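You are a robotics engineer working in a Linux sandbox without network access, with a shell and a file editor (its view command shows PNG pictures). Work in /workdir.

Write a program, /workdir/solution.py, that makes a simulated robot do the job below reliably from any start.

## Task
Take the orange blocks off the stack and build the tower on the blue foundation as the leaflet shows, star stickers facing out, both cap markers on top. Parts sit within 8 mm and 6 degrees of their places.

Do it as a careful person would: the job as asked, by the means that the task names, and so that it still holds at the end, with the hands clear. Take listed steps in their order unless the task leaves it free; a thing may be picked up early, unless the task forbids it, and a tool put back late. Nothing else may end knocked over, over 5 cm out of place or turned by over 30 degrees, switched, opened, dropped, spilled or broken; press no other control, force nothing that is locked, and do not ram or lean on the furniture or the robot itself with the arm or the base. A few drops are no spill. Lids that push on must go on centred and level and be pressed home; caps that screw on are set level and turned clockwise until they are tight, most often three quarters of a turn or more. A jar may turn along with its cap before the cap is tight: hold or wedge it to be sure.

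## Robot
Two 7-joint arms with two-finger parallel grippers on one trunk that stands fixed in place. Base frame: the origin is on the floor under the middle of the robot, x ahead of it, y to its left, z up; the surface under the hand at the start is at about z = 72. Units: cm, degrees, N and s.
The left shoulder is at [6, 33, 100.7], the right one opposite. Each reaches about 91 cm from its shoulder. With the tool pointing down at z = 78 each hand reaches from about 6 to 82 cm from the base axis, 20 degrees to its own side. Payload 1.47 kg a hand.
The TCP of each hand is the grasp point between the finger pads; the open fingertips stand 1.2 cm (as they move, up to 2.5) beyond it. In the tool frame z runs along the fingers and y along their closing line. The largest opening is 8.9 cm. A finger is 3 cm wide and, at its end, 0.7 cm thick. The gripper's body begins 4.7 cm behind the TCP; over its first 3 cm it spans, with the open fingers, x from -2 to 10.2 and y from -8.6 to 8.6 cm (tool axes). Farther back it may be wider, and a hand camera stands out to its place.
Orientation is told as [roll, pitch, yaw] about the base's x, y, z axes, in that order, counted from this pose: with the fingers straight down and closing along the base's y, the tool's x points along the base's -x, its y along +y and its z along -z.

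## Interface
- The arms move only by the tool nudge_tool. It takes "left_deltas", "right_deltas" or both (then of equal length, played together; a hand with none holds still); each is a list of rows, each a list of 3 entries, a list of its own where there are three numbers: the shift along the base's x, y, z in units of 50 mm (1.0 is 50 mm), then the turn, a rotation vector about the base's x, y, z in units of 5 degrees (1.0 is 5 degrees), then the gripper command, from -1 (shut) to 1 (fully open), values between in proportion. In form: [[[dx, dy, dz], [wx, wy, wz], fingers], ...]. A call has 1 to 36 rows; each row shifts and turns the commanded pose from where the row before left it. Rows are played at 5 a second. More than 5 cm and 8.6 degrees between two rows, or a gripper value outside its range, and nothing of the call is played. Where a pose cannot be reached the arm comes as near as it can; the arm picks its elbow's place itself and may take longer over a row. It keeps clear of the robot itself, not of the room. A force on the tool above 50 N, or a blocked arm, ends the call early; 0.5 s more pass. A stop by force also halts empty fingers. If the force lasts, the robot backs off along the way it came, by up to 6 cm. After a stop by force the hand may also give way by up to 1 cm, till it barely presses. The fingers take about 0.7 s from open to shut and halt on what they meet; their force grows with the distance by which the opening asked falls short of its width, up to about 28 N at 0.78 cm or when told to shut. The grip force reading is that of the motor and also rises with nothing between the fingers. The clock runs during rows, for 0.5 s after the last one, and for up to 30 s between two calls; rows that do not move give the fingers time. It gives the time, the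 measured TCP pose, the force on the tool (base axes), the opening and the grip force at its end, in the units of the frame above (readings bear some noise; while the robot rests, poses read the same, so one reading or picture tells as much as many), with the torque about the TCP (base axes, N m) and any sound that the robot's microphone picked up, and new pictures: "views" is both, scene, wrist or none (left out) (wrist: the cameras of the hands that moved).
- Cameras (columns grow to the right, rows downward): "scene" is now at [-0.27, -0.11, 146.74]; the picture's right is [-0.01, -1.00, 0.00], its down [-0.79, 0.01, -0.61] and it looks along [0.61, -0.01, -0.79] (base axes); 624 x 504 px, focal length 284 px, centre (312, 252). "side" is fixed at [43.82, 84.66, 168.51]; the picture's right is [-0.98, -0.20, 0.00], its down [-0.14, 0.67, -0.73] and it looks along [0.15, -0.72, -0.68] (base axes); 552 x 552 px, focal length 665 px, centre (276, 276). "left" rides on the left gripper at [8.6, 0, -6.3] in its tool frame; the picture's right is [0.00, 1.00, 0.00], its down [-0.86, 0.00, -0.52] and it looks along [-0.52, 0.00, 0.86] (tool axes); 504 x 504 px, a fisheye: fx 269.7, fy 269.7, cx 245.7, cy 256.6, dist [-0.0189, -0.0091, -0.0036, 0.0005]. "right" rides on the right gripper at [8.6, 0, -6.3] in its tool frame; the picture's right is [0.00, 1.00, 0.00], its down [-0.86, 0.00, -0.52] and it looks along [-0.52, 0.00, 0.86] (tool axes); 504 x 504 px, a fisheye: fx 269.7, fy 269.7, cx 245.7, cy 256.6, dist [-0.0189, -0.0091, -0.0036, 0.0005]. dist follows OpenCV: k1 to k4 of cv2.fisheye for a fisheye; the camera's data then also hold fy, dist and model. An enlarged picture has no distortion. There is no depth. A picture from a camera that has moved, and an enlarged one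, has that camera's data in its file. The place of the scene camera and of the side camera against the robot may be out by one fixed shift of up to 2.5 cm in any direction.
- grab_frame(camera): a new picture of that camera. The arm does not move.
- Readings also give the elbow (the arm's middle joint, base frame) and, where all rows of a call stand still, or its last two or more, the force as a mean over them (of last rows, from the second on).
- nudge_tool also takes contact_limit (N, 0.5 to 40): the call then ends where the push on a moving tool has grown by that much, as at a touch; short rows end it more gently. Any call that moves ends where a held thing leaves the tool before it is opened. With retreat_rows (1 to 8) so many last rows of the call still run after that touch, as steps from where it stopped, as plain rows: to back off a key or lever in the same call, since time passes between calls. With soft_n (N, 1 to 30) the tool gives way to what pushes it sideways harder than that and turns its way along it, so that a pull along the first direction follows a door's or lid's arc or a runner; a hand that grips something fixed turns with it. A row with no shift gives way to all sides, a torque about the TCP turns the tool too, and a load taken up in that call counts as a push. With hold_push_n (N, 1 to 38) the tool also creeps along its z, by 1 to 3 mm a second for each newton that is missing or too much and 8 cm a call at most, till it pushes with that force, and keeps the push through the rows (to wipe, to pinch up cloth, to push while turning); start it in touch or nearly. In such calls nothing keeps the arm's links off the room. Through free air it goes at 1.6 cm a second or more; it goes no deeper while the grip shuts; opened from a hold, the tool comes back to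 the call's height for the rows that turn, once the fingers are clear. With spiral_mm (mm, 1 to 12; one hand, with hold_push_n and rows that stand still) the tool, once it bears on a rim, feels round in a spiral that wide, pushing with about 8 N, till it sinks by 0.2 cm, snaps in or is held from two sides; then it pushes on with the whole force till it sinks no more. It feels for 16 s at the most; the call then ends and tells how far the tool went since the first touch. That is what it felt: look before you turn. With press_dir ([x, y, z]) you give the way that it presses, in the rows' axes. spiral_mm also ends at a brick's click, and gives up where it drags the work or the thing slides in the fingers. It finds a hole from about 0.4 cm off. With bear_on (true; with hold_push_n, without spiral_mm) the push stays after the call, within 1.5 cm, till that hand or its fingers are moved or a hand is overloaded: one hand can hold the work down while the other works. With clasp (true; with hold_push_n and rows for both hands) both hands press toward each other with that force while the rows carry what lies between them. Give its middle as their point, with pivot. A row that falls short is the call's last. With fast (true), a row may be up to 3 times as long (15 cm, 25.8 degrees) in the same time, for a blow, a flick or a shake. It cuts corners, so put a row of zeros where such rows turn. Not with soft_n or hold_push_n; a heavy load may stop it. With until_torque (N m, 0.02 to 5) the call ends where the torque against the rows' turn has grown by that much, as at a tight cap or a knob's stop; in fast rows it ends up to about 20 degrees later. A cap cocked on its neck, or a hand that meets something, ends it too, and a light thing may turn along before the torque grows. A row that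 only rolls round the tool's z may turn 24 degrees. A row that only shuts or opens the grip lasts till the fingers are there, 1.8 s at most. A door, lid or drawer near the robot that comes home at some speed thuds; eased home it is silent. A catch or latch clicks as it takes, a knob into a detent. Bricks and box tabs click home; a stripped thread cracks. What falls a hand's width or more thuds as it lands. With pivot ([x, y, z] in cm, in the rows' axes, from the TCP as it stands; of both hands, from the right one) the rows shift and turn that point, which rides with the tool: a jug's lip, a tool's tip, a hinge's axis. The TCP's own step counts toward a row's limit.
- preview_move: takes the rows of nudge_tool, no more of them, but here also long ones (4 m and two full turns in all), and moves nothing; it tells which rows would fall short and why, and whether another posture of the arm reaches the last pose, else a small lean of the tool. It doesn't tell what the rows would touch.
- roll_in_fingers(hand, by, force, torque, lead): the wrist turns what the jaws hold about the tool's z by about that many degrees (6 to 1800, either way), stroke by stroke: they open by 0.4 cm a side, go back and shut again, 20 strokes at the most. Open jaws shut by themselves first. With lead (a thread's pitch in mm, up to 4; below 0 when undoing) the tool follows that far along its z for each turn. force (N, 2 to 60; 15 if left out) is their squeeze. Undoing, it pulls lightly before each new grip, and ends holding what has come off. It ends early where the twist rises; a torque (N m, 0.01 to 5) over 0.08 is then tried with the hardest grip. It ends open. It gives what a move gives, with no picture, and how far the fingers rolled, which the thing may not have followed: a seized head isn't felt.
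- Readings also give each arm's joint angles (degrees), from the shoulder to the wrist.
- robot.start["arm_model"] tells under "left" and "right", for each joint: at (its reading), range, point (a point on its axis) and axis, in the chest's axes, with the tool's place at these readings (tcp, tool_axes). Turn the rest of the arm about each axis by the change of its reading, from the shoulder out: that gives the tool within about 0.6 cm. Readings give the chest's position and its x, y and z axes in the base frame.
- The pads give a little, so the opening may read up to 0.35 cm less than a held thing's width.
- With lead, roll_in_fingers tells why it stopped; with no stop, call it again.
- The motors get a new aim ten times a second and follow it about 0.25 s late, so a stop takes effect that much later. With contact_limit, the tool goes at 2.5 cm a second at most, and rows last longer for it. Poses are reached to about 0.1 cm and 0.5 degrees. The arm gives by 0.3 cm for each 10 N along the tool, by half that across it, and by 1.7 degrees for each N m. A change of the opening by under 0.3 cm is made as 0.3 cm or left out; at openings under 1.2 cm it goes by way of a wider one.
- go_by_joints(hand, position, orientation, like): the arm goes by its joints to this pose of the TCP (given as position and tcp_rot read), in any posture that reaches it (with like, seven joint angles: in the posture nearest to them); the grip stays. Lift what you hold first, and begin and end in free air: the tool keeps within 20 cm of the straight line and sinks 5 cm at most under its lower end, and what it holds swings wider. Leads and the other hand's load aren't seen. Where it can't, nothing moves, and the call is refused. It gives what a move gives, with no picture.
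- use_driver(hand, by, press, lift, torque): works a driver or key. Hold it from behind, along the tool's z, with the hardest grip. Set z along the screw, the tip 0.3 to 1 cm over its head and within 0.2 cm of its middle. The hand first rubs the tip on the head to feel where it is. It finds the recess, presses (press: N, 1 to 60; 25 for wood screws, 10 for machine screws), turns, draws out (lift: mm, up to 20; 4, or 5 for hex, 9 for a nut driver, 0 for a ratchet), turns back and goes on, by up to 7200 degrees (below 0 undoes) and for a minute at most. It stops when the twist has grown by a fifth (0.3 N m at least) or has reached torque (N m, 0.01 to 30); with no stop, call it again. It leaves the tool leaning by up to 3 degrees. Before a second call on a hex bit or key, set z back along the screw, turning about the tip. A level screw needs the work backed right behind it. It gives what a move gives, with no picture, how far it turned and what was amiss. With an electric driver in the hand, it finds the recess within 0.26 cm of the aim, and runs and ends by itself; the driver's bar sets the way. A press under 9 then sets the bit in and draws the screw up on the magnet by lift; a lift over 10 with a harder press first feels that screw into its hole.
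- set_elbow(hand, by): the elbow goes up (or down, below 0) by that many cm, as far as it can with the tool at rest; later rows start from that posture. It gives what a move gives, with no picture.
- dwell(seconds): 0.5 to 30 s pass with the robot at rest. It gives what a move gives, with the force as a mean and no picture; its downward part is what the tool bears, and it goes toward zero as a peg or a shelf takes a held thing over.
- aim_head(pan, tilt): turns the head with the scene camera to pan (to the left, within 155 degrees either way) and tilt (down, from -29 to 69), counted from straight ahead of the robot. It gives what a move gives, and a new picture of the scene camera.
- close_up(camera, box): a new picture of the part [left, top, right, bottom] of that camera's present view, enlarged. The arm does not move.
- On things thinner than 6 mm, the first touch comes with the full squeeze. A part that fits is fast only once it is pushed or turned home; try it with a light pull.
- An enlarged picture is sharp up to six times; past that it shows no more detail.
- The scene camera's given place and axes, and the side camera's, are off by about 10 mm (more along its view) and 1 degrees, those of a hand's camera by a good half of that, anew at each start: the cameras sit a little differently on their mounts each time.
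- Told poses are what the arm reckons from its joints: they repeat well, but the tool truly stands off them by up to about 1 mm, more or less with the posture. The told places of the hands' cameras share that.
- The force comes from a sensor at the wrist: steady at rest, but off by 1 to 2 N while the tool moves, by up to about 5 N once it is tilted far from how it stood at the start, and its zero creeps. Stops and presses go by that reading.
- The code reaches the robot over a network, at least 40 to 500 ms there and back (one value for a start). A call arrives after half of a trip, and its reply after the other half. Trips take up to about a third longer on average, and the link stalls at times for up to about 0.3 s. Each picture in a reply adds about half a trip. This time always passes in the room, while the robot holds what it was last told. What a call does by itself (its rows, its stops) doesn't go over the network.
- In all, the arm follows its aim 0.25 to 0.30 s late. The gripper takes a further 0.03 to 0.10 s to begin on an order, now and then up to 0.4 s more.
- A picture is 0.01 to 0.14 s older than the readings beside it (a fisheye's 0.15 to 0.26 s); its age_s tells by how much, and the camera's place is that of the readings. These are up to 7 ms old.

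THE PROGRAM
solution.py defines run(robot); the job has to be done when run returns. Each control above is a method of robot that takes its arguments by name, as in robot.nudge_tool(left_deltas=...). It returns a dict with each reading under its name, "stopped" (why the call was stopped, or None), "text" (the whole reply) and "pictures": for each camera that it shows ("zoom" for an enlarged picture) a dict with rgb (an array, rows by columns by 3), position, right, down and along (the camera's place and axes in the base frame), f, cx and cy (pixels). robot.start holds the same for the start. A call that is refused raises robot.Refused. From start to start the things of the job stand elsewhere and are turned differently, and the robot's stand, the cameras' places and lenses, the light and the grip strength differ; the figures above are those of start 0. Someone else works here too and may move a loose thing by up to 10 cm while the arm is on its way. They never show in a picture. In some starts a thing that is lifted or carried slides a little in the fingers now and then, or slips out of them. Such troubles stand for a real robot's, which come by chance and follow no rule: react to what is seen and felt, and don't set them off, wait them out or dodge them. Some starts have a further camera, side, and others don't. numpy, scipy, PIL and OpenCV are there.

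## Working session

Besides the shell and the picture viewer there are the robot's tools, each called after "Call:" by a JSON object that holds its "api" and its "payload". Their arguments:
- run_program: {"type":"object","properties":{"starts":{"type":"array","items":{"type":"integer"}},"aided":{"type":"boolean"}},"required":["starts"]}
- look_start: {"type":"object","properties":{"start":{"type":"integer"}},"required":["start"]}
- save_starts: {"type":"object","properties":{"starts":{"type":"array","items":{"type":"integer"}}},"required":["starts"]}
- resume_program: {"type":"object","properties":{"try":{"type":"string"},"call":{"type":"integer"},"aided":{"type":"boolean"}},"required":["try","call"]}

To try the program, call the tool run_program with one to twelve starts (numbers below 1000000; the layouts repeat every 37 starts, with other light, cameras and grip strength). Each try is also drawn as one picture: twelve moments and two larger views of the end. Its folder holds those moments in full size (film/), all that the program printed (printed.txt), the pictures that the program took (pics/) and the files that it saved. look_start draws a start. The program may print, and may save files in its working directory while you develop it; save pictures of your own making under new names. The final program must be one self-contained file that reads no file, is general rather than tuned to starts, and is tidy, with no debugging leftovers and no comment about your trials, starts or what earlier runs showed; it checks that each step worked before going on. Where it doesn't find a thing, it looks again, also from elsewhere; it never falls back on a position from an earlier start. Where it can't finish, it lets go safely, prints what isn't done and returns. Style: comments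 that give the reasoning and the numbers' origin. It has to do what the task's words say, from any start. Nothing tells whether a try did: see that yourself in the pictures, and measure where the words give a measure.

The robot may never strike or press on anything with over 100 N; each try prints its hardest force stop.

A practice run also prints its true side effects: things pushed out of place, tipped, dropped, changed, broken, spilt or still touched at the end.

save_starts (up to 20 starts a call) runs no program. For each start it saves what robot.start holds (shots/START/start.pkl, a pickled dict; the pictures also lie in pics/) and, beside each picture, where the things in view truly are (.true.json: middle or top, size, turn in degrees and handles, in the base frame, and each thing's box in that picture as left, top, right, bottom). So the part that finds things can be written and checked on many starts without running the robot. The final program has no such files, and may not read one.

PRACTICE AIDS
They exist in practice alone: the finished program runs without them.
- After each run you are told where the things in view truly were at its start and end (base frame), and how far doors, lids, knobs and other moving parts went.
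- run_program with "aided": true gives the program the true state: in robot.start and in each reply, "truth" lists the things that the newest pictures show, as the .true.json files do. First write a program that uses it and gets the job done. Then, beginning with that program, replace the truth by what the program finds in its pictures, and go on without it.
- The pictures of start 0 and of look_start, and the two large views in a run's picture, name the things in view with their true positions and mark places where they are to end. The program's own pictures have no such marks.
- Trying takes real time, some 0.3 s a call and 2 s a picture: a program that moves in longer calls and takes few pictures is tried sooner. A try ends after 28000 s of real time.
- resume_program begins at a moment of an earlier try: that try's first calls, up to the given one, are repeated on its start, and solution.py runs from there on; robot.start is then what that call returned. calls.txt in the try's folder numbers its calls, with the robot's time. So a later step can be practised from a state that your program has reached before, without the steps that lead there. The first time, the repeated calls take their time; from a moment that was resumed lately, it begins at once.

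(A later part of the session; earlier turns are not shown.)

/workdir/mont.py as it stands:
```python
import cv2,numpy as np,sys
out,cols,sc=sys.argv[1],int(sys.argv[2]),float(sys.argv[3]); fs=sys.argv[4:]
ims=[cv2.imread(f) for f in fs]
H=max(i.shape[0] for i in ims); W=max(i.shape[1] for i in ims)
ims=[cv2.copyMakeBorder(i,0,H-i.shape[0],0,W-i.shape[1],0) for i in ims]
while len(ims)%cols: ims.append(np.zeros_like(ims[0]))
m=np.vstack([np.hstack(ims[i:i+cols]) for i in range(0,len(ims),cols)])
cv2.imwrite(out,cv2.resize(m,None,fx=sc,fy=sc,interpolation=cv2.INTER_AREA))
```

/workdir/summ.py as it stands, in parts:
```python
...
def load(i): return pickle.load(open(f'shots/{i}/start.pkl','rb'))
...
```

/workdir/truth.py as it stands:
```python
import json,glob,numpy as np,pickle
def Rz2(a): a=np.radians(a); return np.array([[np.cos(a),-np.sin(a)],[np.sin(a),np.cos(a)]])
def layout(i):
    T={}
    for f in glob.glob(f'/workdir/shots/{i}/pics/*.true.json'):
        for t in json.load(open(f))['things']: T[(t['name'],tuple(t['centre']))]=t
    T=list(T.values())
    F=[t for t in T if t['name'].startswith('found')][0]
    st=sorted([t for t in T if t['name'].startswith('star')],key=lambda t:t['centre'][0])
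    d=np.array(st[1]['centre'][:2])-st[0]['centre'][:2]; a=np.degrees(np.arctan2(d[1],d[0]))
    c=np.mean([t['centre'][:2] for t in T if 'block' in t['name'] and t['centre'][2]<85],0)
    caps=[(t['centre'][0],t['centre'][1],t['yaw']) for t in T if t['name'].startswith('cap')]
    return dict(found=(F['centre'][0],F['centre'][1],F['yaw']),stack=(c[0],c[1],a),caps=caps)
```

```bash
cd /workdir && python3 - <<'E'
from truth import layout
import numpy as np
for i in range(37):
    L=layout(i); print(i, 'F',L['found'],'S',np.round(L['stack'],1),'C',L['caps'])
E
```

```text
0 F (69.6, -9.6, 11.0) S [65.7 25.8  5. ] C [(60.4, -49.8, 119.0), (59.3, -34.5, 44.0)]
1 F (71.3, -8.3, -161.0) S [60.  35.6 12.3] C [(61.0, -51.6, -172.0), (52.4, -39.5, -159.0)]
2 F (56.0, -22.1, -11.0) S [54.3 23.9 -7.8] C [(40.7, -53.8, 11.0), (46.8, -65.4, -79.0)]
3 F (60.5, -8.0, 160.0) S [60.5 34.5  7. ] C [(34.0, -40.6, 170.0), (50.6, -52.4, -69.0)]
4 F (56.1, -22.3, -162.0) S [ 64.8  22.8 -15.2] C [(43.5, -49.3, 111.0), (74.7, -49.0, 173.0)]
5 F (73.8, -11.6, -170.0) S [60.4 37.6  0.6] C [(55.1, -40.2, -89.0), (69.7, -49.1, 92.0)]
6 F (64.3, -8.7, -171.0) S [ 66.   31.3 -10.7] C [(34.2, -39.7, 54.0), (53.3, -51.0, 138.0)]
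7 F (39.3, -8.5, -104.0) S [51.3 39.2  8.6] C [(45.8, -45.9, 44.0), (71.4, -8.0, -64.0)]
8 F (65.9, -24.0, 5.0) S [55.8 11.8 -7.3] C [(33.4, -48.2, -24.0), (51.3, -52.2, 134.0)]
9 F (42.8, -10.0, 96.0) S [52.8 39.3  5.3] C [(63.8, -16.6, 110.0), (42.1, -46.8, 109.0)]
10 F (52.1, -32.0, 108.0) S [53.2 24.2  1.9] C [(51.8, -69.0, -139.0), (64.8, -64.5, -4.0)]
11 F (56.4, -12.1, 21.0) S [58.4 33.9 11.1] C [(41.1, -43.8, 176.0), (60.9, -50.7, -101.0)]
12 F (67.8, -5.1, 175.0) S [62.8 31.5  5.6] C [(46.9, -30.4, -137.0), (60.8, -36.7, 89.0)]
13 F (45.5, -31.9, 84.0) S [63.5 22.2  0.8] C [(49.2, -66.0, 126.0), (79.3, -28.2, -23.0)]
14 F (69.8, -13.3, -163.0) S [56.9 33.8 -1.1] C [(41.3, -46.1, -4.0), (65.6, -49.0, -28.0)]
15 F (68.3, -7.0, -38.0) S [ 61.   37.6 -10. ] C [(39.6, -42.0, 82.0), (64.2, -37.7, -53.0)]
16 F (64.8, -25.8, 1.0) S [ 53.5  18.4 -19.8] C [(29.6, -33.6, 160.0), (57.0, -59.3, 158.0)]
17 F (56.3, -5.5, 19.0) S [65.2 39.3 -8.1] C [(46.4, -45.1, 137.0), (63.9, -43.1, -109.0)]
18 F (73.0, -10.3, 90.0) S [59.8 33.1  4.4] C [(36.7, -49.8, 71.0), (57.2, -44.7, -64.0)]
19 F (50.5, -22.7, 1.0) S [57.4 20.1  9. ] C [(46.5, -48.3, 140.0), (58.9, -61.3, 102.0)]
20 F (67.9, -15.0, 92.0) S [60.2 34.9 -5.5] C [(42.5, -45.5, 103.0), (40.4, -23.4, 148.0)]
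21 F (54.6, -1.5, -44.0) S [61.  44.   8.4] C [(46.3, -32.5, -56.0), (62.1, -32.6, -33.0)]
22 F (47.6, -12.6, -114.0) S [ 52.6  34.6 -12. ] C [(41.2, -51.9, 120.0), (59.4, -57.0, 63.0)]
23 F (61.1, -8.0, 15.0) S [57.5 30.2 -8.9] C [(49.9, -36.8, -61.0), (68.3, -33.1, 165.0)]
24 F (59.8, -20.4, 72.0) S [56.9 26.8  2.8] C [(50.8, -59.7, 5.0), (71.1, -54.3, -108.0)]
25 F (73.7, -7.5, 176.0) S [63.6 27.4  6.1] C [(63.0, -63.1, -4.0), (59.3, -29.9, -178.0)]
26 F (60.4, -5.9, 176.0) S [54.4 37.1  5.8] C [(56.8, -29.3, 4.0), (53.2, -48.5, -149.0)]
27 F (59.5, 4.5, -15.0) S [62.  43.5  9.2] C [(58.3, -20.2, -118.0), (46.0, -47.0, 133.0)]
28 F (55.4, -13.6, -12.0) S [62.  33.4  3.3] C [(56.0, -56.0, -30.0), (44.2, -40.1, 5.0)]
29 F (52.5, -4.6, -175.0) S [59.4 31.7 11.2] C [(43.1, -36.7, 173.0), (57.2, -31.5, 172.0)]
30 F (55.5, -14.3, 169.0) S [59.5 34.8  1.4] C [(43.8, -46.4, -61.0), (58.8, -41.5, 145.0)]
31 F (64.5, -6.9, 178.0) S [54.8 38.5 12.6] C [(31.5, -14.6, 37.0), (42.5, -40.9, -93.0)]
32 F (59.6, -15.8, 21.0) S [56.5 28.  12. ] C [(45.5, -44.8, 129.0), (63.7, -46.8, 156.0)]
33 F (66.9, -17.5, -180.0) S [56.2 21.2  8.6] C [(36.8, -35.8, 22.0), (59.2, -39.1, 150.0)]
34 F (48.7, -14.5, -167.0) S [54.2 23.9  9.5] C [(58.5, -49.8, -118.0), (63.7, -37.4, 86.0)]
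35 F (52.6, -3.7, -23.0) S [61.1 35.5 -2.5] C [(38.8, -35.8, 132.0), (56.5, -30.3, 142.0)]
36 F (64.9, -9.3, -9.0) S [54.6 31.6  8.6] C [(44.3, -43.6, 29.0), (63.7, -37.9, 151.0)]
```

```bash
cd /workdir && python3 offplan.py
```

```text
0  R50 L30 L0 L0 | L60 R20 | L50 L0 | L40 L0> R30 | R40 R20 | 2.7s
1  R50 L40 L12 L0 | L60 R30 | L40 L0 | L30 L50t8 | R40 R30 | 3.9s
2  R12 L30 L0 L0 | R0 L0 | R30 L12 | R0 R0 | R0 R0 | 0.4s
3  L40 L20 L0 L0 | R30 L0 | R50 L0 | L30 L50 | R20 L30 | 0.4s
4  R30 L30 L0 L0 | R20 L30 | L30 L0 | R0 R30 | R0 R0 | 0.6s
5  R50 L50 L30 L0 | R40t16 L30 | L60 L12 | L50 L0> R20t8 | R40 R30 | 5.9s
6  L40 L20 L0 L30 | L50 L12 | L30 L0 | L20 L50 | R30 L30 | 0.4s
7  L0 L0 L0 L0 | L0 L0 | L0 L0 | L0 L0 | R0 FAIL | 3.5s
8  R30 R0 R12 L0 | R0 R0 | R20 L20 | R0 R0 | R30 R0 | 0.6s
9  L0 L0 L0 L12 | L0 L12 | L0 L0 | L0 L0 | R0 R20 | 1.0s
10  R0 R30 L20 L0 | R0 L20 | R20 L0 | R0 R20 | R0 R0 | 0.3s
11  L20 L0 L0 L0 | R30 L12 | L0 L0 | L12 L40 | R20 R0 | 0.4s
12  L50 L20 L0 L0 | R50 L0 | R50 L0 | L40 L50 | R30 L30 | 0.3s
13  L0 L12 L40 L0> R0 | R12 R30 | L0 L0> R0 | R0 R40 | R0 FAIL | 3.2s
14  R40 L40 L20 L0 | L50t8 R30 | L50 L12 | L40 L0> R50 | R40 R20 | 6.3s
15  R50 L30 L0 L0 | R50 L0 | L0> R30 L0 | L0> R30 R20 | R30 R30 | 1.2s
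16  R20 R20 R30 L0 | R0 R20 | R30 L20 | R0 R0 | R20 R20 | 0.4s
17  L12 L0 L0 L20 | L20 L0 | L0 L0 | L0 L30 | R20 R0 | 0.5s
18  L30 L0 L50 R50 | L40 R30 | L12 L50 | L50 L40 | R40 R20 | 0.3s
19  R0 L20 L0 L0 | R0 R12 | L30 L0 | R0 L40 | R0 R0 | 0.4s
20  L0 L20 L50 L0> R0 | L30 R40 | L0 L50 | L50 L40 | R40 R0 | 0.8s
21  L20 L0 L0 L0 | L0 L0 | L0 L0 | L0 L0 | L20 R0 | 0.7s
22  L0 L0 L0 L0 | L0 L20 | L0 L0 | R0 L0 | R0 R0 | 0.4s
23  L30 L0 L0 L0 | L40 L0 | L20 L0 | L12 L40 | R30 R0 | 0.4s
24  L0 L20 L40 R40 | R20 R30 | L0 L30 | R0 L30 | R20 R0 | 0.9s
25  R50 L40 L20 L0 | R50t8 L0 | R50t4 L20 | L0> R50 L0> R40 | R40 R40 | 7.3s
26  L30 L0 L0 L0 | L30 L0 | L50 L0 | L0 R0 | R20 R10 | 0.4s
27  L20 L0 L0 L0 | L0 L0 | L30 L0 | L0 L50 | L30 R30 | 0.7s
28  L40 L12 L0 L0 | R30 L0 | L50 L0 | L20 L40 | R0 R0 | 0.4s
29  L0 L0 L0 L0 | R20 L0 | L0 L0 | L0 L20 | R0 R0 | 0.4s
30  L40 L12 L0 L0 | R30 L0 | L50 L0 | L20 L40 | R0 R0 | 0.3s
31  L40 L20 L0 L0 | R40 L0 | R50 L0 | L30 L50 | R30 L20 | 0.5s
32  R20 L20 L0 L0 | R0 L20 | L20 L0 | R0 L30 | R20 R0 | 0.3s
33  R30 R20 L20 L0 | R12 R12 | R50 L0 | R0 R20 | R30 R20 | 0.4s
34  R0 L0 L0 L0 | R0 L0 | L0 L0 | L0 L30 | R0 R0 | 0.7s
35  L20 L0 L0 L0 | L0 L0 | L20 L0 | L0 L12 | R0 R0 | 0.8s
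36  R40 L20 L0 L0 | R30 L0 | R40 L0 | L40 L50 | R30 R20 | 0.3s
```

```bash
cd /workdir && cat runs/009_start29/printed.txt | cut -c1-260; cat runs/008_start29/printed.txt | cut -c1-330 | head -50
```

```text
 t 7.9 p [50.06, -32.96, 105.03] [0.2, 0.1, -179.9] F [0.2, -0.1, 0.2] T [0.01, 0.03, 0.0] gap 8.88 0.1 q [16.9, -8.0, -15.6, 111.6, -2.4, 76.0, 1.9] stop None []
66 {'stopped': None, 'text': 'every row is in reach', 'every row is in reach': ''}
66.5 {'stopped': None, 'text': 'every row is in reach', 'every row is in reach': ''}
67 {'stopped': None, 'text': 'every row is in reach', 'every row is in reach': ''}
67.5 {'stopped': None, 'text': 'every row is in reach', 'every row is in reach': ''}
68 {'stopped': None, 'text': 'every row is in reach', 'every row is in reach': ''}
69 {'stopped': None, 'text': 'every row is in reach', 'every row is in reach': ''}
66 [65.98, -32.89, 99.95] [-0.2, -0.3, -179.9] [13.5, 26.6, -18.3, 77.3, 8.5, 77.7, -4.9] [23.5, -30.49, 124.7]
68 [68.04, -33.06, 100.03] [0.2, 0.1, -179.9] [12.1, 31.3, -17.9, 70.2, 9.1, 79.8, -5.1] [25.39, -30.5, 123.1]
69 [68.97, -33.01, 99.92] [-0.1, -0.2, 179.6] [11.1, 34.1, -17.6, 65.8, 10.0, 81.7, -4.7] [26.49, -30.61, 122.21]
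70 [70.03, -32.97, 100.06] [-0.1, 0.5, -179.9] [10.4, 36.2, -17.3, 62.3, 10.4, 82.3, -5.1] [27.29, -30.69, 121.4]
71 [70.96, -33.03, 99.98] [-0.1, -0.2, -179.9] [9.0, 40.2, -16.8, 55.6, 10.9, 85.7, -5.0] [28.69, -30.9, 119.8]
72 [72.01, -32.97, 100.01] [-0.1, -0.2, -179.9] [7.7, 44.2, -16.3, 48.8, 11.4, 88.4, -4.6] [30.01, -31.18, 118.2]
73 [72.97, -33.03, 100.03] [0.2, 0.2, -179.9] [6.5, 48.1, -16.0, 42.0, 11.6, 90.8, -4.2] [31.21, -31.61, 116.5]
74 [73.94, -32.96, 99.92] [0.2, 0.2, 179.7] [3.1, 56.2, -11.6, 27.0, 9.5, 97.0, -1.9] [33.2, -32.6, 112.7]
t: 36.1
left_position: [30.68, 64.54, 110.7]
left_tcp_rot: [0.0, 0.0, 0.0]
left_contact_force: [0.2, 0.0, -0.1]
left_torque: [0.0, 0.02, 0.0]
left_finger_gap: 8.88
left_gripper_force: 0.0
left_joint angles: [-53.1, -14.6, 1.0, 109.1, 0.3, 85.5, 127.8]
left_elbow: [4.7, 31.1, 130.39]
right_position: [50.09, -33.02, 104.96]
right_tcp_rot: [-0.2, -0.1, -179.8]
right_contact_force: [-0.2, -0.6, -0.2]
right_torque: [0.09, -0.02, 0.0]
right_finger_gap: 8.88
right_gripper_force: 0.0
right_joint angles: [7.9, -7.5, -7.5, 111.4, -0.8, 76.1, 0.5]
right_elbow: [7.41, -33.49, 130.4]
right joints allow a turn about the tool's z of: [170.0, -180.0]
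chest position: [-0.0, 0.01, 100.7]
chest axes: [[1.0, -0.0001, -0.0001], [0.0001, 1.0, 0.0], [0.0001, 0.0, 1.0]]
([54.11, -27.05, 107.11], [-0.1, -0.3, -170.0]) [54.11, -27.05, 107.11] [-0.2, -0.2, -170.1]
([50.09, -33.04, 105.08], [-0.3, -0.3, -179.9]) [50.1, -33.05, 105.07] [-0.3, -0.2, -180.0]
([54.14, -27.08, 107.04], [-0.2, -0.4, -169.9]) [54.12, -27.09, 107.06] [-0.2, -0.3, -170.0]
([50.09, -33.05, 105.08], [-0.3, -0.3, -179.9]) [50.11, -33.04, 105.09] [-0.2, -0.3, -179.9]
([54.16, -27.07, 107.16], [-0.1, -0.3, -170.0]) [54.15, -27.06, 107.12] [-0.2, -0.2, -170.0]
([50.06, -33.01, 105.03], [-0.2, -0.2, -180.0]) [50.06, -33.02, 105.08] [-0.2, -0.2, -179.9]
([54.11, -27.05, 107.08], [-0.1, -0.1, -169.9]) [54.1, -27.04, 107.1] [-0.1, -0.1, -170.0]
([50.03, -33.03, 105.07], [-0.2, -0.1, -179.8]) [50.06, -33.01, 105.07] [-0.2, -0.2, -179.8]
{'stopped': None, 'text': 'taken', 'taken': ''}
[0. 0.] [-0.   -0.06  0.48] [-0.2, -0.1, -1.3] ([47.3, -5.0, 81.4], -175.0, 0) ([52.5, -4.6, 74.8], -175.0, 0)
[-0.   0.3] [ 0.05 -0.08  0.47] [-0.1, -1.3, -1.4] ([47.3, -4.8, 81.4], -175.0, 0) ([52.5, -4.6, 74.8], -175.0, 0)
[-0.   0.5] [ 0.11 -0.19  0.5 ] [0.0, -2.2, -1.8] ([47.3, -4.7, 81.4], -175.0, 0) ([52.5, -4.6, 74.8], -175.0, 0)
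[0.  0.7] [-0.03 -0.15  0.63] [0.5, -2.4, -1.3] ([47.2, -4.6, 81.6], -175.0, 2) ([52.5, -4.6, 74.8], -175.0, 0)
[-0.  1.] [0.05 0.06 2.98] [0.3, 0.0, -1.9] ([47.3, -3.9, 83.9], -175.0, 0) ([52.5, -4.6, 74.8], -175.0, 0)
[ 0.  -0.5] [0.01 0.2  0.61] [0.3, 2.3, -2.1] ([47.3, -5.3, 81.5], -175.0, 0) ([52.5, -4.6, 74.8], -175.0, 0)
[-0.  -0.7] [0.03 0.06 2.99] [0.1, 0.2, -2.0] ([47.4, -5.6, 83.9], -175.0, 0) ([52.5, -4.6, 74.8], -175.0, 0)
[0.3 0. ] [ 0.01 -0.11  0.53] [0.0, -0.1, -0.4] ([47.6, -5.1, 81.4], -175.0, 1) ([52.5, -4.6, 74.8], -175.0, 0)
[ 0.5 -0. ] [-0.08 -0.06  0.5 ] [-0.7, 0.2, -1.7] ([47.7, -5.0, 81.4], -175.0, 0) ([52.5, -4.6, 74.8], -175.0, 0)
[ 0.7 -0. ] [-0.13 -0.07  0.55] [-1.8, 0.1, -0.9] ([47.8, -5.0, 81.5], -175.0, 1) ([52.5, -4.6, 74.8], -175.0, 0)
[ 1. -0.] [-0.01 -0.08  3.02] [0.2, 0.0, -2.0] ([48.2, -5.0, 83.9], -175.0, 0) ([52.5, -4.6, 74.8], -175.0, 0)
[-0.5  0. ] [-0.02 -0.06  3.06] [0.0, 0.2, -1.1] ([46.8, -5.1, 83.9], -175.0, 0) ([52.5, -4.6, 74.8], -175.0, 0)
[-0.7  0. ] [0.01 0.04 3.05] [0.2, -0.2, -1.0] ([46.6, -5.0, 83.9], -175.0, 1) ([52.5, -4.6, 74.8], -175.0, 0)
[0. 0.] [0.02 0.08 0.51] [0.2, 0.0, -1.5] ([47.3, -4.9, 81.4], -175.0, 0) ([52.5, -4.6, 74.8], -175.0, 0)
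cap p [42.6, -40.49, 81.02] [0.0, 0.3, 172.7] F [0.3, -0.2, 0.4] T [0.04, 0.07, 0.01] gap 0.8 stop  []
cap p [42.63, -40.55, 101.05] [-0.2, 0.1, 173.2] F [0.3, -0.3, -0.6] T [0.01, 0.05, 0.0] gap 0.8 stop  []
([43.1, -36.7, 96.7], 173.0, 0)
([42.0, -13.8, 107.9], -180.0, 50)
[0. 0.] [-0.01  0.01  0.56] [0.3, -0.2, 0.7] ([47.8, -10.2, 89.9], -175.0, 1)
[-0.   0.3] [ 0.05 -0.03  0.5 ] [0.8, -0.2, 0.6] ([47.9, -10.0, 89.9], -175.0, 0)
[-0.   0.5] [ 0.06 -0.02  0.5 ] [0.6, -0.4, 0.6] ([47.9, -9.7, 89.9], -175.0, 0)
[0.  0.8] [-0.05 -0.12  0.56] [1.2, -2.0, -0.5] ([47.7, -9.6, 89.9], -175.0, 0)
[ 0.  -0.3] [-0.06 -0.02  0.52] [1.1, 0.3, 0.1] ([47.8, -10.5, 89.9], -175.0, 0)
[ 0.  -0.5] [0.02 0.09 0.53] [1.0, 1.2, 0.2] ([47.9, -10.6, 89.9], -175.0, 0)
[-0.  -0.8] [-0.04  0.08  0.73] [0.8, 1.5, -0.1] ([47.9, -10.9, 90.1], -175.0, 1)
[0.3 0. ] [ 0.03 -0.01  0.52] [0.6, -0.3, 0.8] ([48.1, -10.2, 89.9], -175.0, 0)
[ 0.5 -0. ] [-0.02  0.1   0.52] [0.5, -0.3, 0.7] ([48.3, -10.1, 89.9], -175.0, 0)
[ 0.8 -0. ] [-0.07 -0.01  0.54] [-1.1, -0.4, 0.3] ([48.5, -10.1, 89.9], -175.0, 1)
[0. 0.] [0.03 0.07 0.5 ] [0.7, 0.0, 0.4] ([47.9, -10.1, 89.9], -175.0, 0)
309.4697108268738
```

```bash
cd /workdir && python3 - <<'E'
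import pickle,numpy as np
for i in range(37):
    s=pickle.load(open(f'shots/{i}/start.pkl','rb'))
    print(i,s['left_position'],s['left_tcp_rot'],s['right_position'],s['right_tcp_rot'],s['chest position'],list(s['pictures']), s['left_joint angles'])
E
python3 mont.py v/m.png 3 1 runs/005_start24/a{1,2,3,4,5,6}.png
```

```text
0 [33.67, 61.93, 115.44] [0.0, 0.0, -0.1] [42.8, -17.39, 107.33] [0.0, 0.1, 0.1] [0.0, -0.0, 100.7] ['scene', 'right', 'left', 'side'] [-40.0, -12.7, -5.3, 99.4, -1.2, 93.3, 134.7]
1 [31.46, 63.95, 114.45] [0.0, 0.0, -0.1] [37.08, -12.6, 117.89] [0.0, 0.0, 0.0] [-0.0, 0.01, 100.71] ['scene', 'right', 'left', 'side'] [-52.6, -13.2, 1.7, 101.6, 0.4, 91.6, 129.0]
2 [38.24, 8.44, 117.92] [0.1, 0.0, 0.0] [34.88, -17.74, 110.12] [0.0, -0.1, -0.1] [-0.01, 0.01, 100.7] ['scene', 'right', 'left', 'side'] [41.2, -10.2, -3.2, 92.7, -0.7, 97.5, -142.1]
3 [32.49, 63.07, 110.86] [0.0, 0.0, 0.0] [36.9, -13.18, 109.36] [-0.1, 0.0, 0.0] [-0.0, 0.0, 100.68] ['scene', 'right', 'left', 'side'] [-45.5, -14.6, -2.6, 108.8, -0.7, 85.7, 132.0]
4 [45.83, 65.82, 104.96] [0.0, 0.0, 0.0] [43.65, -26.0, 113.0] [0.0, 0.1, -0.2] [0.02, -0.02, 100.71] ['scene', 'right', 'left', 'side'] [-29.2, 7.4, -11.1, 94.6, 1.4, 78.1, 139.4]
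5 [32.35, 63.2, 115.38] [-0.1, 0.0, -0.1] [37.14, -12.39, 116.7] [0.0, 0.0, 0.0] [0.01, 0.0, 100.7] ['scene', 'right', 'left', 'side'] [-51.0, -12.6, 1.8, 99.5, 0.4, 93.2, 130.7]
6 [33.2, 62.4, 111.72] [0.0, 0.0, 0.0] [35.82, -15.82, 114.73] [0.0, 0.0, 0.0] [-0.0, 0.01, 100.7] ['scene', 'right', 'left', 'side'] [-22.1, -15.5, -21.0, 107.1, -5.5, 87.4, 137.9]
7 [37.9, 26.55, 111.92] [0.0, 0.0, 0.0] [43.39, -32.98, 109.57] [0.0, 0.0, 0.0] [0.01, 0.01, 100.7] ['scene', 'right', 'left', 'side'] [54.4, -34.4, -29.0, 118.0, -15.8, 92.8, -151.0]
8 [39.85, 54.46, 108.92] [0.1, 0.0, 0.0] [37.78, -26.71, 108.34] [0.0, -0.1, 0.0] [0.01, -0.02, 100.71] ['scene', 'right', 'left', 'side'] [-64.6, -17.2, 27.1, 112.4, 7.7, 83.0, 140.5]
9 [34.23, 18.99, 111.05] [0.0, 0.0, 0.0] [43.41, -33.03, 109.59] [0.0, 0.0, -0.1] [-0.01, 0.01, 100.7] ['scene', 'right', 'left', 'side'] [59.8, -34.3, -22.7, 121.3, -12.5, 90.9, -139.4]
10 [37.63, 11.0, 111.89] [0.0, 0.0, 0.1] [43.42, -33.1, 111.89] [0.1, -0.1, -0.2] [0.02, 0.02, 100.69] ['scene', 'right', 'left', 'side'] [55.6, -18.1, -16.8, 109.5, -5.1, 87.9, -140.1]
11 [33.18, 62.39, 108.04] [-0.1, -0.1, 0.2] [36.17, -14.93, 113.66] [0.0, 0.1, 0.0] [-0.0, -0.01, 100.7] ['scene', 'right', 'left', 'side'] [-48.9, -15.2, 1.4, 114.1, 0.5, 81.1, 132.5]
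12 [31.76, 63.72, 112.09] [0.0, 0.0, 0.0] [36.45, -14.2, 113.97] [0.1, 0.0, 0.0] [0.01, -0.02, 100.7] ['scene', 'right', 'left', 'side'] [-42.9, -14.2, -6.0, 106.4, -1.5, 87.7, 131.3]
13 [46.27, 65.34, 109.81] [0.0, 0.0, -0.1] [35.36, -16.82, 111.05] [0.0, 0.0, -0.1] [0.03, 0.0, 100.71] ['scene', 'right', 'left', 'side'] [-37.4, 8.1, -1.6, 85.6, 0.2, 86.3, 141.0]
14 [33.33, 62.33, 112.54] [0.1, 0.0, 0.0] [37.73, -10.6, 106.99] [0.0, -0.1, -0.1] [0.01, 0.0, 100.7] ['scene', 'right', 'left', 'side'] [-48.8, -14.0, 1.5, 105.5, 0.3, 88.4, 132.6]
15 [30.36, 64.83, 116.64] [0.1, 0.0, 0.0] [37.21, -12.18, 117.57] [0.0, 0.0, 0.0] [-0.01, -0.01, 100.7] ['scene', 'right', 'left', 'side'] [-30.1, -12.8, -18.7, 96.7, -4.1, 95.4, 131.3]
16 [39.14, 55.48, 111.11] [0.0, 0.0, 0.0] [37.01, -27.78, 111.66] [-0.1, 0.0, -0.1] [-0.01, -0.01, 100.7] ['scene', 'right', 'left', 'side'] [-44.0, -14.7, 8.3, 108.3, 2.1, 86.2, 143.9]
17 [30.0, 65.09, 110.71] [-0.1, 0.0, 0.0] [45.7, -7.1, 113.29] [0.0, 0.0, 0.0] [0.01, 0.01, 100.7] ['scene', 'right', 'left', 'side'] [-25.3, -16.1, -23.4, 109.0, -6.3, 85.9, 132.6]
18 [32.76, 62.82, 110.53] [0.0, 0.0, 0.0] [37.78, -10.3, 114.78] [-0.1, 0.0, 0.0] [-0.0, -0.0, 100.71] ['scene', 'right', 'left', 'side'] [-49.6, -14.6, 1.2, 109.5, 0.3, 85.1, 131.6]
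19 [37.89, 9.89, 115.86] [0.0, -0.1, 0.0] [37.1, -27.6, 110.31] [0.1, 0.0, 0.1] [0.02, 0.0, 100.71] ['scene', 'right', 'left', 'side'] [38.4, -13.8, -2.0, 99.8, -0.5, 93.9, -143.6]
20 [30.84, 64.41, 108.86] [0.0, 0.0, 0.1] [37.69, -10.58, 117.48] [0.0, 0.1, -0.1] [0.0, -0.01, 100.7] ['scene', 'right', 'left', 'side'] [-49.0, -15.1, -2.3, 112.6, -0.6, 82.4, 129.0]
21 [27.04, 67.14, 116.86] [0.0, 0.0, 0.0] [39.15, -1.43, 116.94] [0.0, 0.2, -0.6] [0.01, 0.01, 100.71] ['scene', 'right', 'left', 'side'] [-41.6, -12.2, -14.0, 96.1, -2.9, 95.7, 124.3]
22 [33.06, 62.46, 112.6] [-0.2, 0.0, 0.0] [36.56, -13.98, 112.42] [0.1, 0.0, 0.1] [0.01, -0.0, 100.7] ['scene', 'right', 'left', 'side'] [-29.7, -14.5, -14.9, 105.3, -3.6, 88.8, 135.9]
23 [31.77, 63.67, 113.87] [0.0, 0.0, 0.0] [38.26, -8.26, 114.8] [-0.1, 0.0, 0.0] [0.02, -0.0, 100.69] ['scene', 'right', 'left', 'side'] [-47.6, -13.4, -2.0, 102.8, -0.4, 90.7, 130.5]
24 [45.22, 66.54, 107.46] [-0.1, 0.0, 0.0] [36.0, -15.38, 113.81] [0.0, -0.1, 0.1] [-0.0, 0.01, 100.7] ['scene', 'right', 'left', 'side'] [-29.0, 7.7, -12.6, 90.2, 1.7, 82.4, 138.2]
25 [32.63, 62.87, 115.98] [0.0, 0.0, -0.1] [36.04, -15.36, 110.86] [0.1, -0.1, 0.0] [-0.01, -0.01, 100.7] ['scene', 'right', 'left', 'side'] [-50.5, -12.4, 1.9, 98.2, 0.4, 94.2, 131.2]
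26 [36.86, 27.94, 108.37] [0.0, 0.0, 0.0] [37.01, -12.81, 108.76] [-0.1, 0.0, 0.0] [0.02, -0.01, 100.7] ['scene', 'right', 'left', 'side'] [74.1, -49.0, -40.0, 125.0, -29.2, 95.6, -137.9]
27 [27.26, 66.94, 108.67] [0.0, 0.0, 0.0] [31.91, -2.91, 116.21] [-0.1, 0.0, 0.1] [-0.01, -0.01, 100.7] ['scene', 'right', 'left', 'side'] [-58.7, -15.1, 0.6, 112.9, 0.2, 82.1, 121.9]
28 [32.55, 63.0, 107.0] [0.0, 0.0, 0.0] [36.45, -14.4, 113.97] [0.0, 0.0, 0.0] [0.01, 0.0, 100.69] ['scene', 'right', 'left', 'side'] [-46.1, -15.2, -2.1, 115.8, -0.6, 79.4, 132.0]
29 [30.66, 64.54, 110.7] [0.0, 0.0, 0.0] [37.81, -10.05, 112.86] [0.0, 0.0, 0.0] [-0.01, 0.01, 100.7] ['scene', 'right', 'left', 'side'] [-53.2, -14.6, 1.0, 109.2, 0.3, 85.4, 127.8]
30 [32.36, 63.15, 116.91] [0.0, 0.0, 0.1] [36.94, -12.98, 110.93] [0.0, 0.0, 0.0] [0.01, 0.0, 100.7] ['scene', 'right', 'left', 'side'] [-30.0, -12.3, -15.7, 96.0, -3.3, 95.9, 134.4]
31 [34.32, 18.89, 112.6] [0.0, 0.0, 0.0] [38.7, -5.72, 107.58] [-0.1, 0.1, 0.0] [-0.0, 0.01, 100.7] ['scene', 'right', 'left', 'side'] [73.2, -37.0, -30.1, 117.7, -17.6, 95.2, -133.3]
32 [35.04, 60.61, 116.89] [0.0, 0.0, 0.0] [35.23, -17.16, 116.34] [0.0, 0.0, -0.1] [-0.0, 0.0, 100.71] ['scene', 'right', 'left', 'side'] [-29.2, -12.1, -12.0, 96.0, -2.5, 95.8, 138.8]
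33 [44.98, 66.86, 104.96] [0.0, 0.0, 0.0] [34.29, -18.92, 112.09] [-0.1, -0.1, 0.0] [0.0, -0.01, 100.69] ['scene', 'right', 'left', 'side'] [-26.4, 7.5, -15.8, 94.6, 2.1, 78.1, 137.5]
34 [34.98, 60.62, 113.21] [0.0, 0.0, -0.1] [54.95, -33.08, 109.59] [0.0, 0.0, -0.1] [-0.0, -0.01, 100.69] ['scene', 'right', 'left', 'side'] [-34.7, -13.8, -7.5, 104.1, -1.8, 89.6, 138.0]
35 [39.21, 24.65, 109.44] [0.0, 0.1, 0.1] [38.37, -7.78, 115.55] [0.0, 0.0, 0.0] [-0.0, 0.01, 100.71] ['scene', 'right', 'left', 'side'] [52.3, -30.6, -27.9, 120.4, -13.8, 87.3, -151.4]
36 [32.29, 63.19, 114.31] [-0.1, 0.1, -0.1] [37.22, -12.12, 108.62] [0.0, 0.0, 0.0] [0.02, 0.0, 100.7] ['scene', 'right', 'left', 'side'] [-46.7, -13.2, -2.0, 101.9, -0.4, 91.5, 131.4]
```

View /workdir/v/m.png

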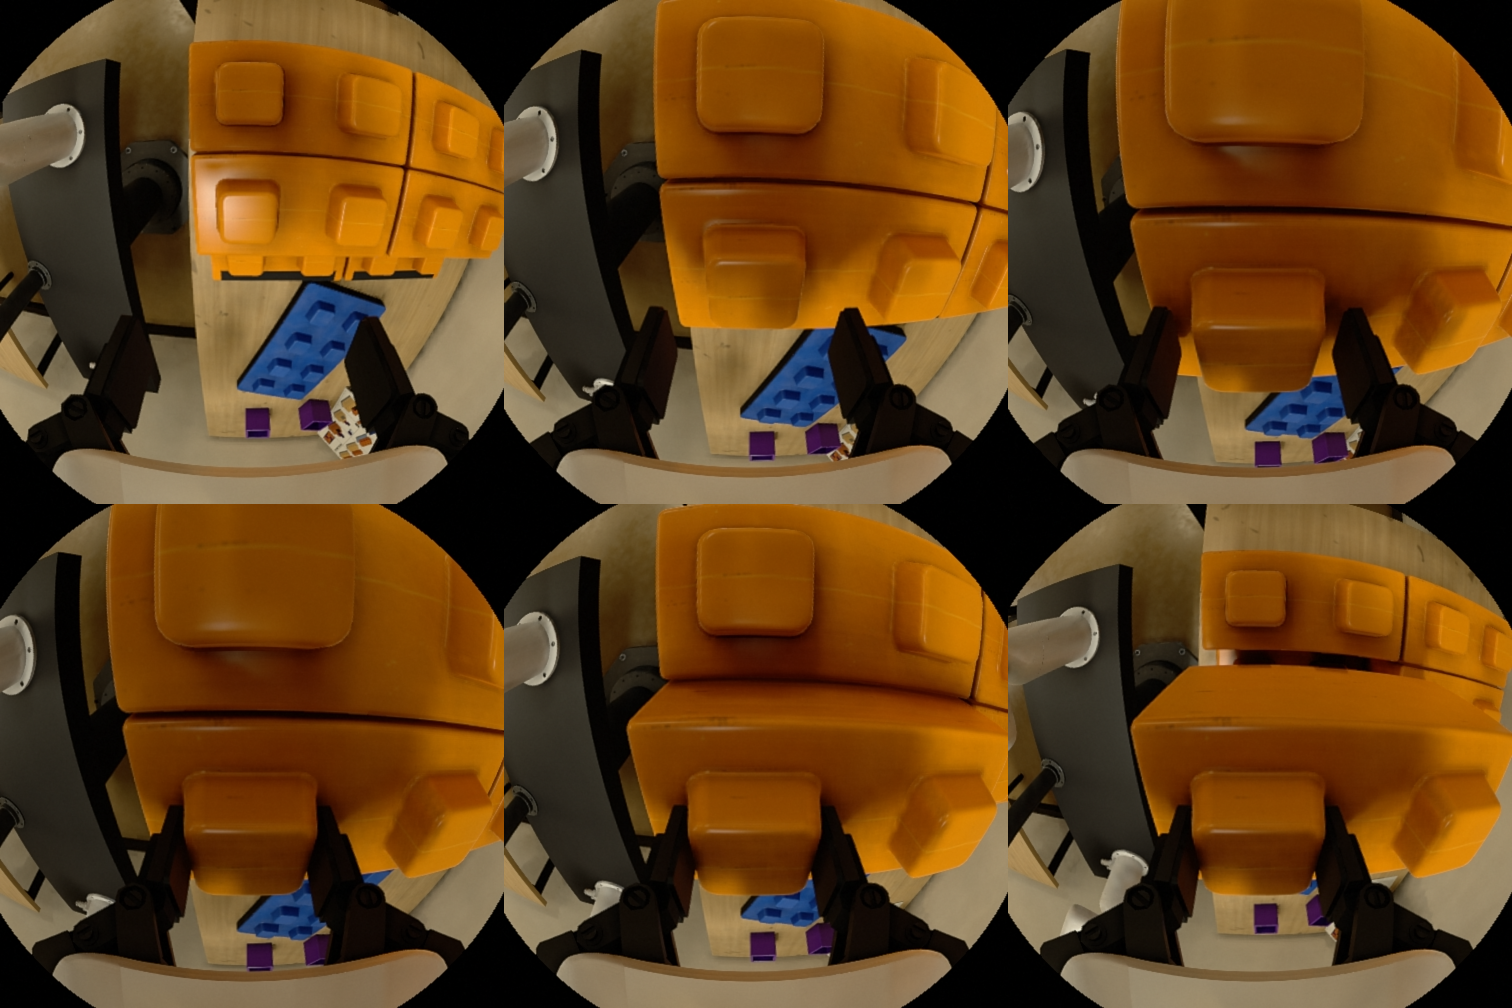

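```bash
cd /workdir && cat > ortho.py <<'E'
import pickle,numpy as np,cv2,sys
def proj(p,P):
    d=P-np.array(p['position']); x,y,z=d@np.array(p['right']),d@np.array(p['down']),d@np.array(p['along'])
    if p.get('model'):
        r=np.hypot(x,y); t=np.arctan2(r,z); k=p['dist']; s=t*(1+k[0]*t**2+k[1]*t**4+k[2]*t**6+k[3]*t**8)/r
        s[t>1.1]=1e3
        return p['f']*x*s+p['cx'],p['fy']*y*s+p['cy']
    z=np.where(z>1,z,1e-3); return p['f']*x/z+p['cx'],p['f']*y/z+p['cy']
def ortho(p,z=72,S=2):
    xs=np.arange(120,0,-1/S); ys=np.arange(90,-120,-1/S); X,Y=np.meshgrid(xs,ys,indexing='ij')
    u,v=proj(p,np.dstack([X,Y,X*0+z])); im=cv2.remap(p['rgb'],u.astype('f'),v.astype('f'),cv2.INTER_LINEAR)[...,::-1].copy()
    for x in range(0,120,20): cv2.line(im,(0,(120-x)*S),(6,(120-x)*S),(0,0,255)); cv2.putText(im,str(x),(6,(120-x)*S),0,.35,(0,0,255))
    for y in range(-100,90,20): cv2.line(im,((90-y)*S,0),((90-y)*S,999),(0,255,0) if y==-80 else (90,90,90)); cv2.putText(im,str(y),((90-y)*S,10),0,.35,(0,0,255))
    return im
if __name__=='__main__':
    ims=[]
    for i in map(int,sys.argv[2:]):
        s=pickle.load(open(f'shots/{i}/start.pkl','rb')); im=ortho(s['pictures'][sys.argv[1]]); cv2.putText(im,str(i),(5,30),0,.7,(255,255,0),2); ims.append(im)
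    cv2.imwrite('v/m.png',np.vstack([np.hstack(ims[i:i+4]) for i in range(0,len(ims),4)]))
E
python3 ortho.py side 0 1 2 3 4 5 7 8 9 10 13 16 18 20 21 22 27 31 34 35
```

```text
(no output)
```

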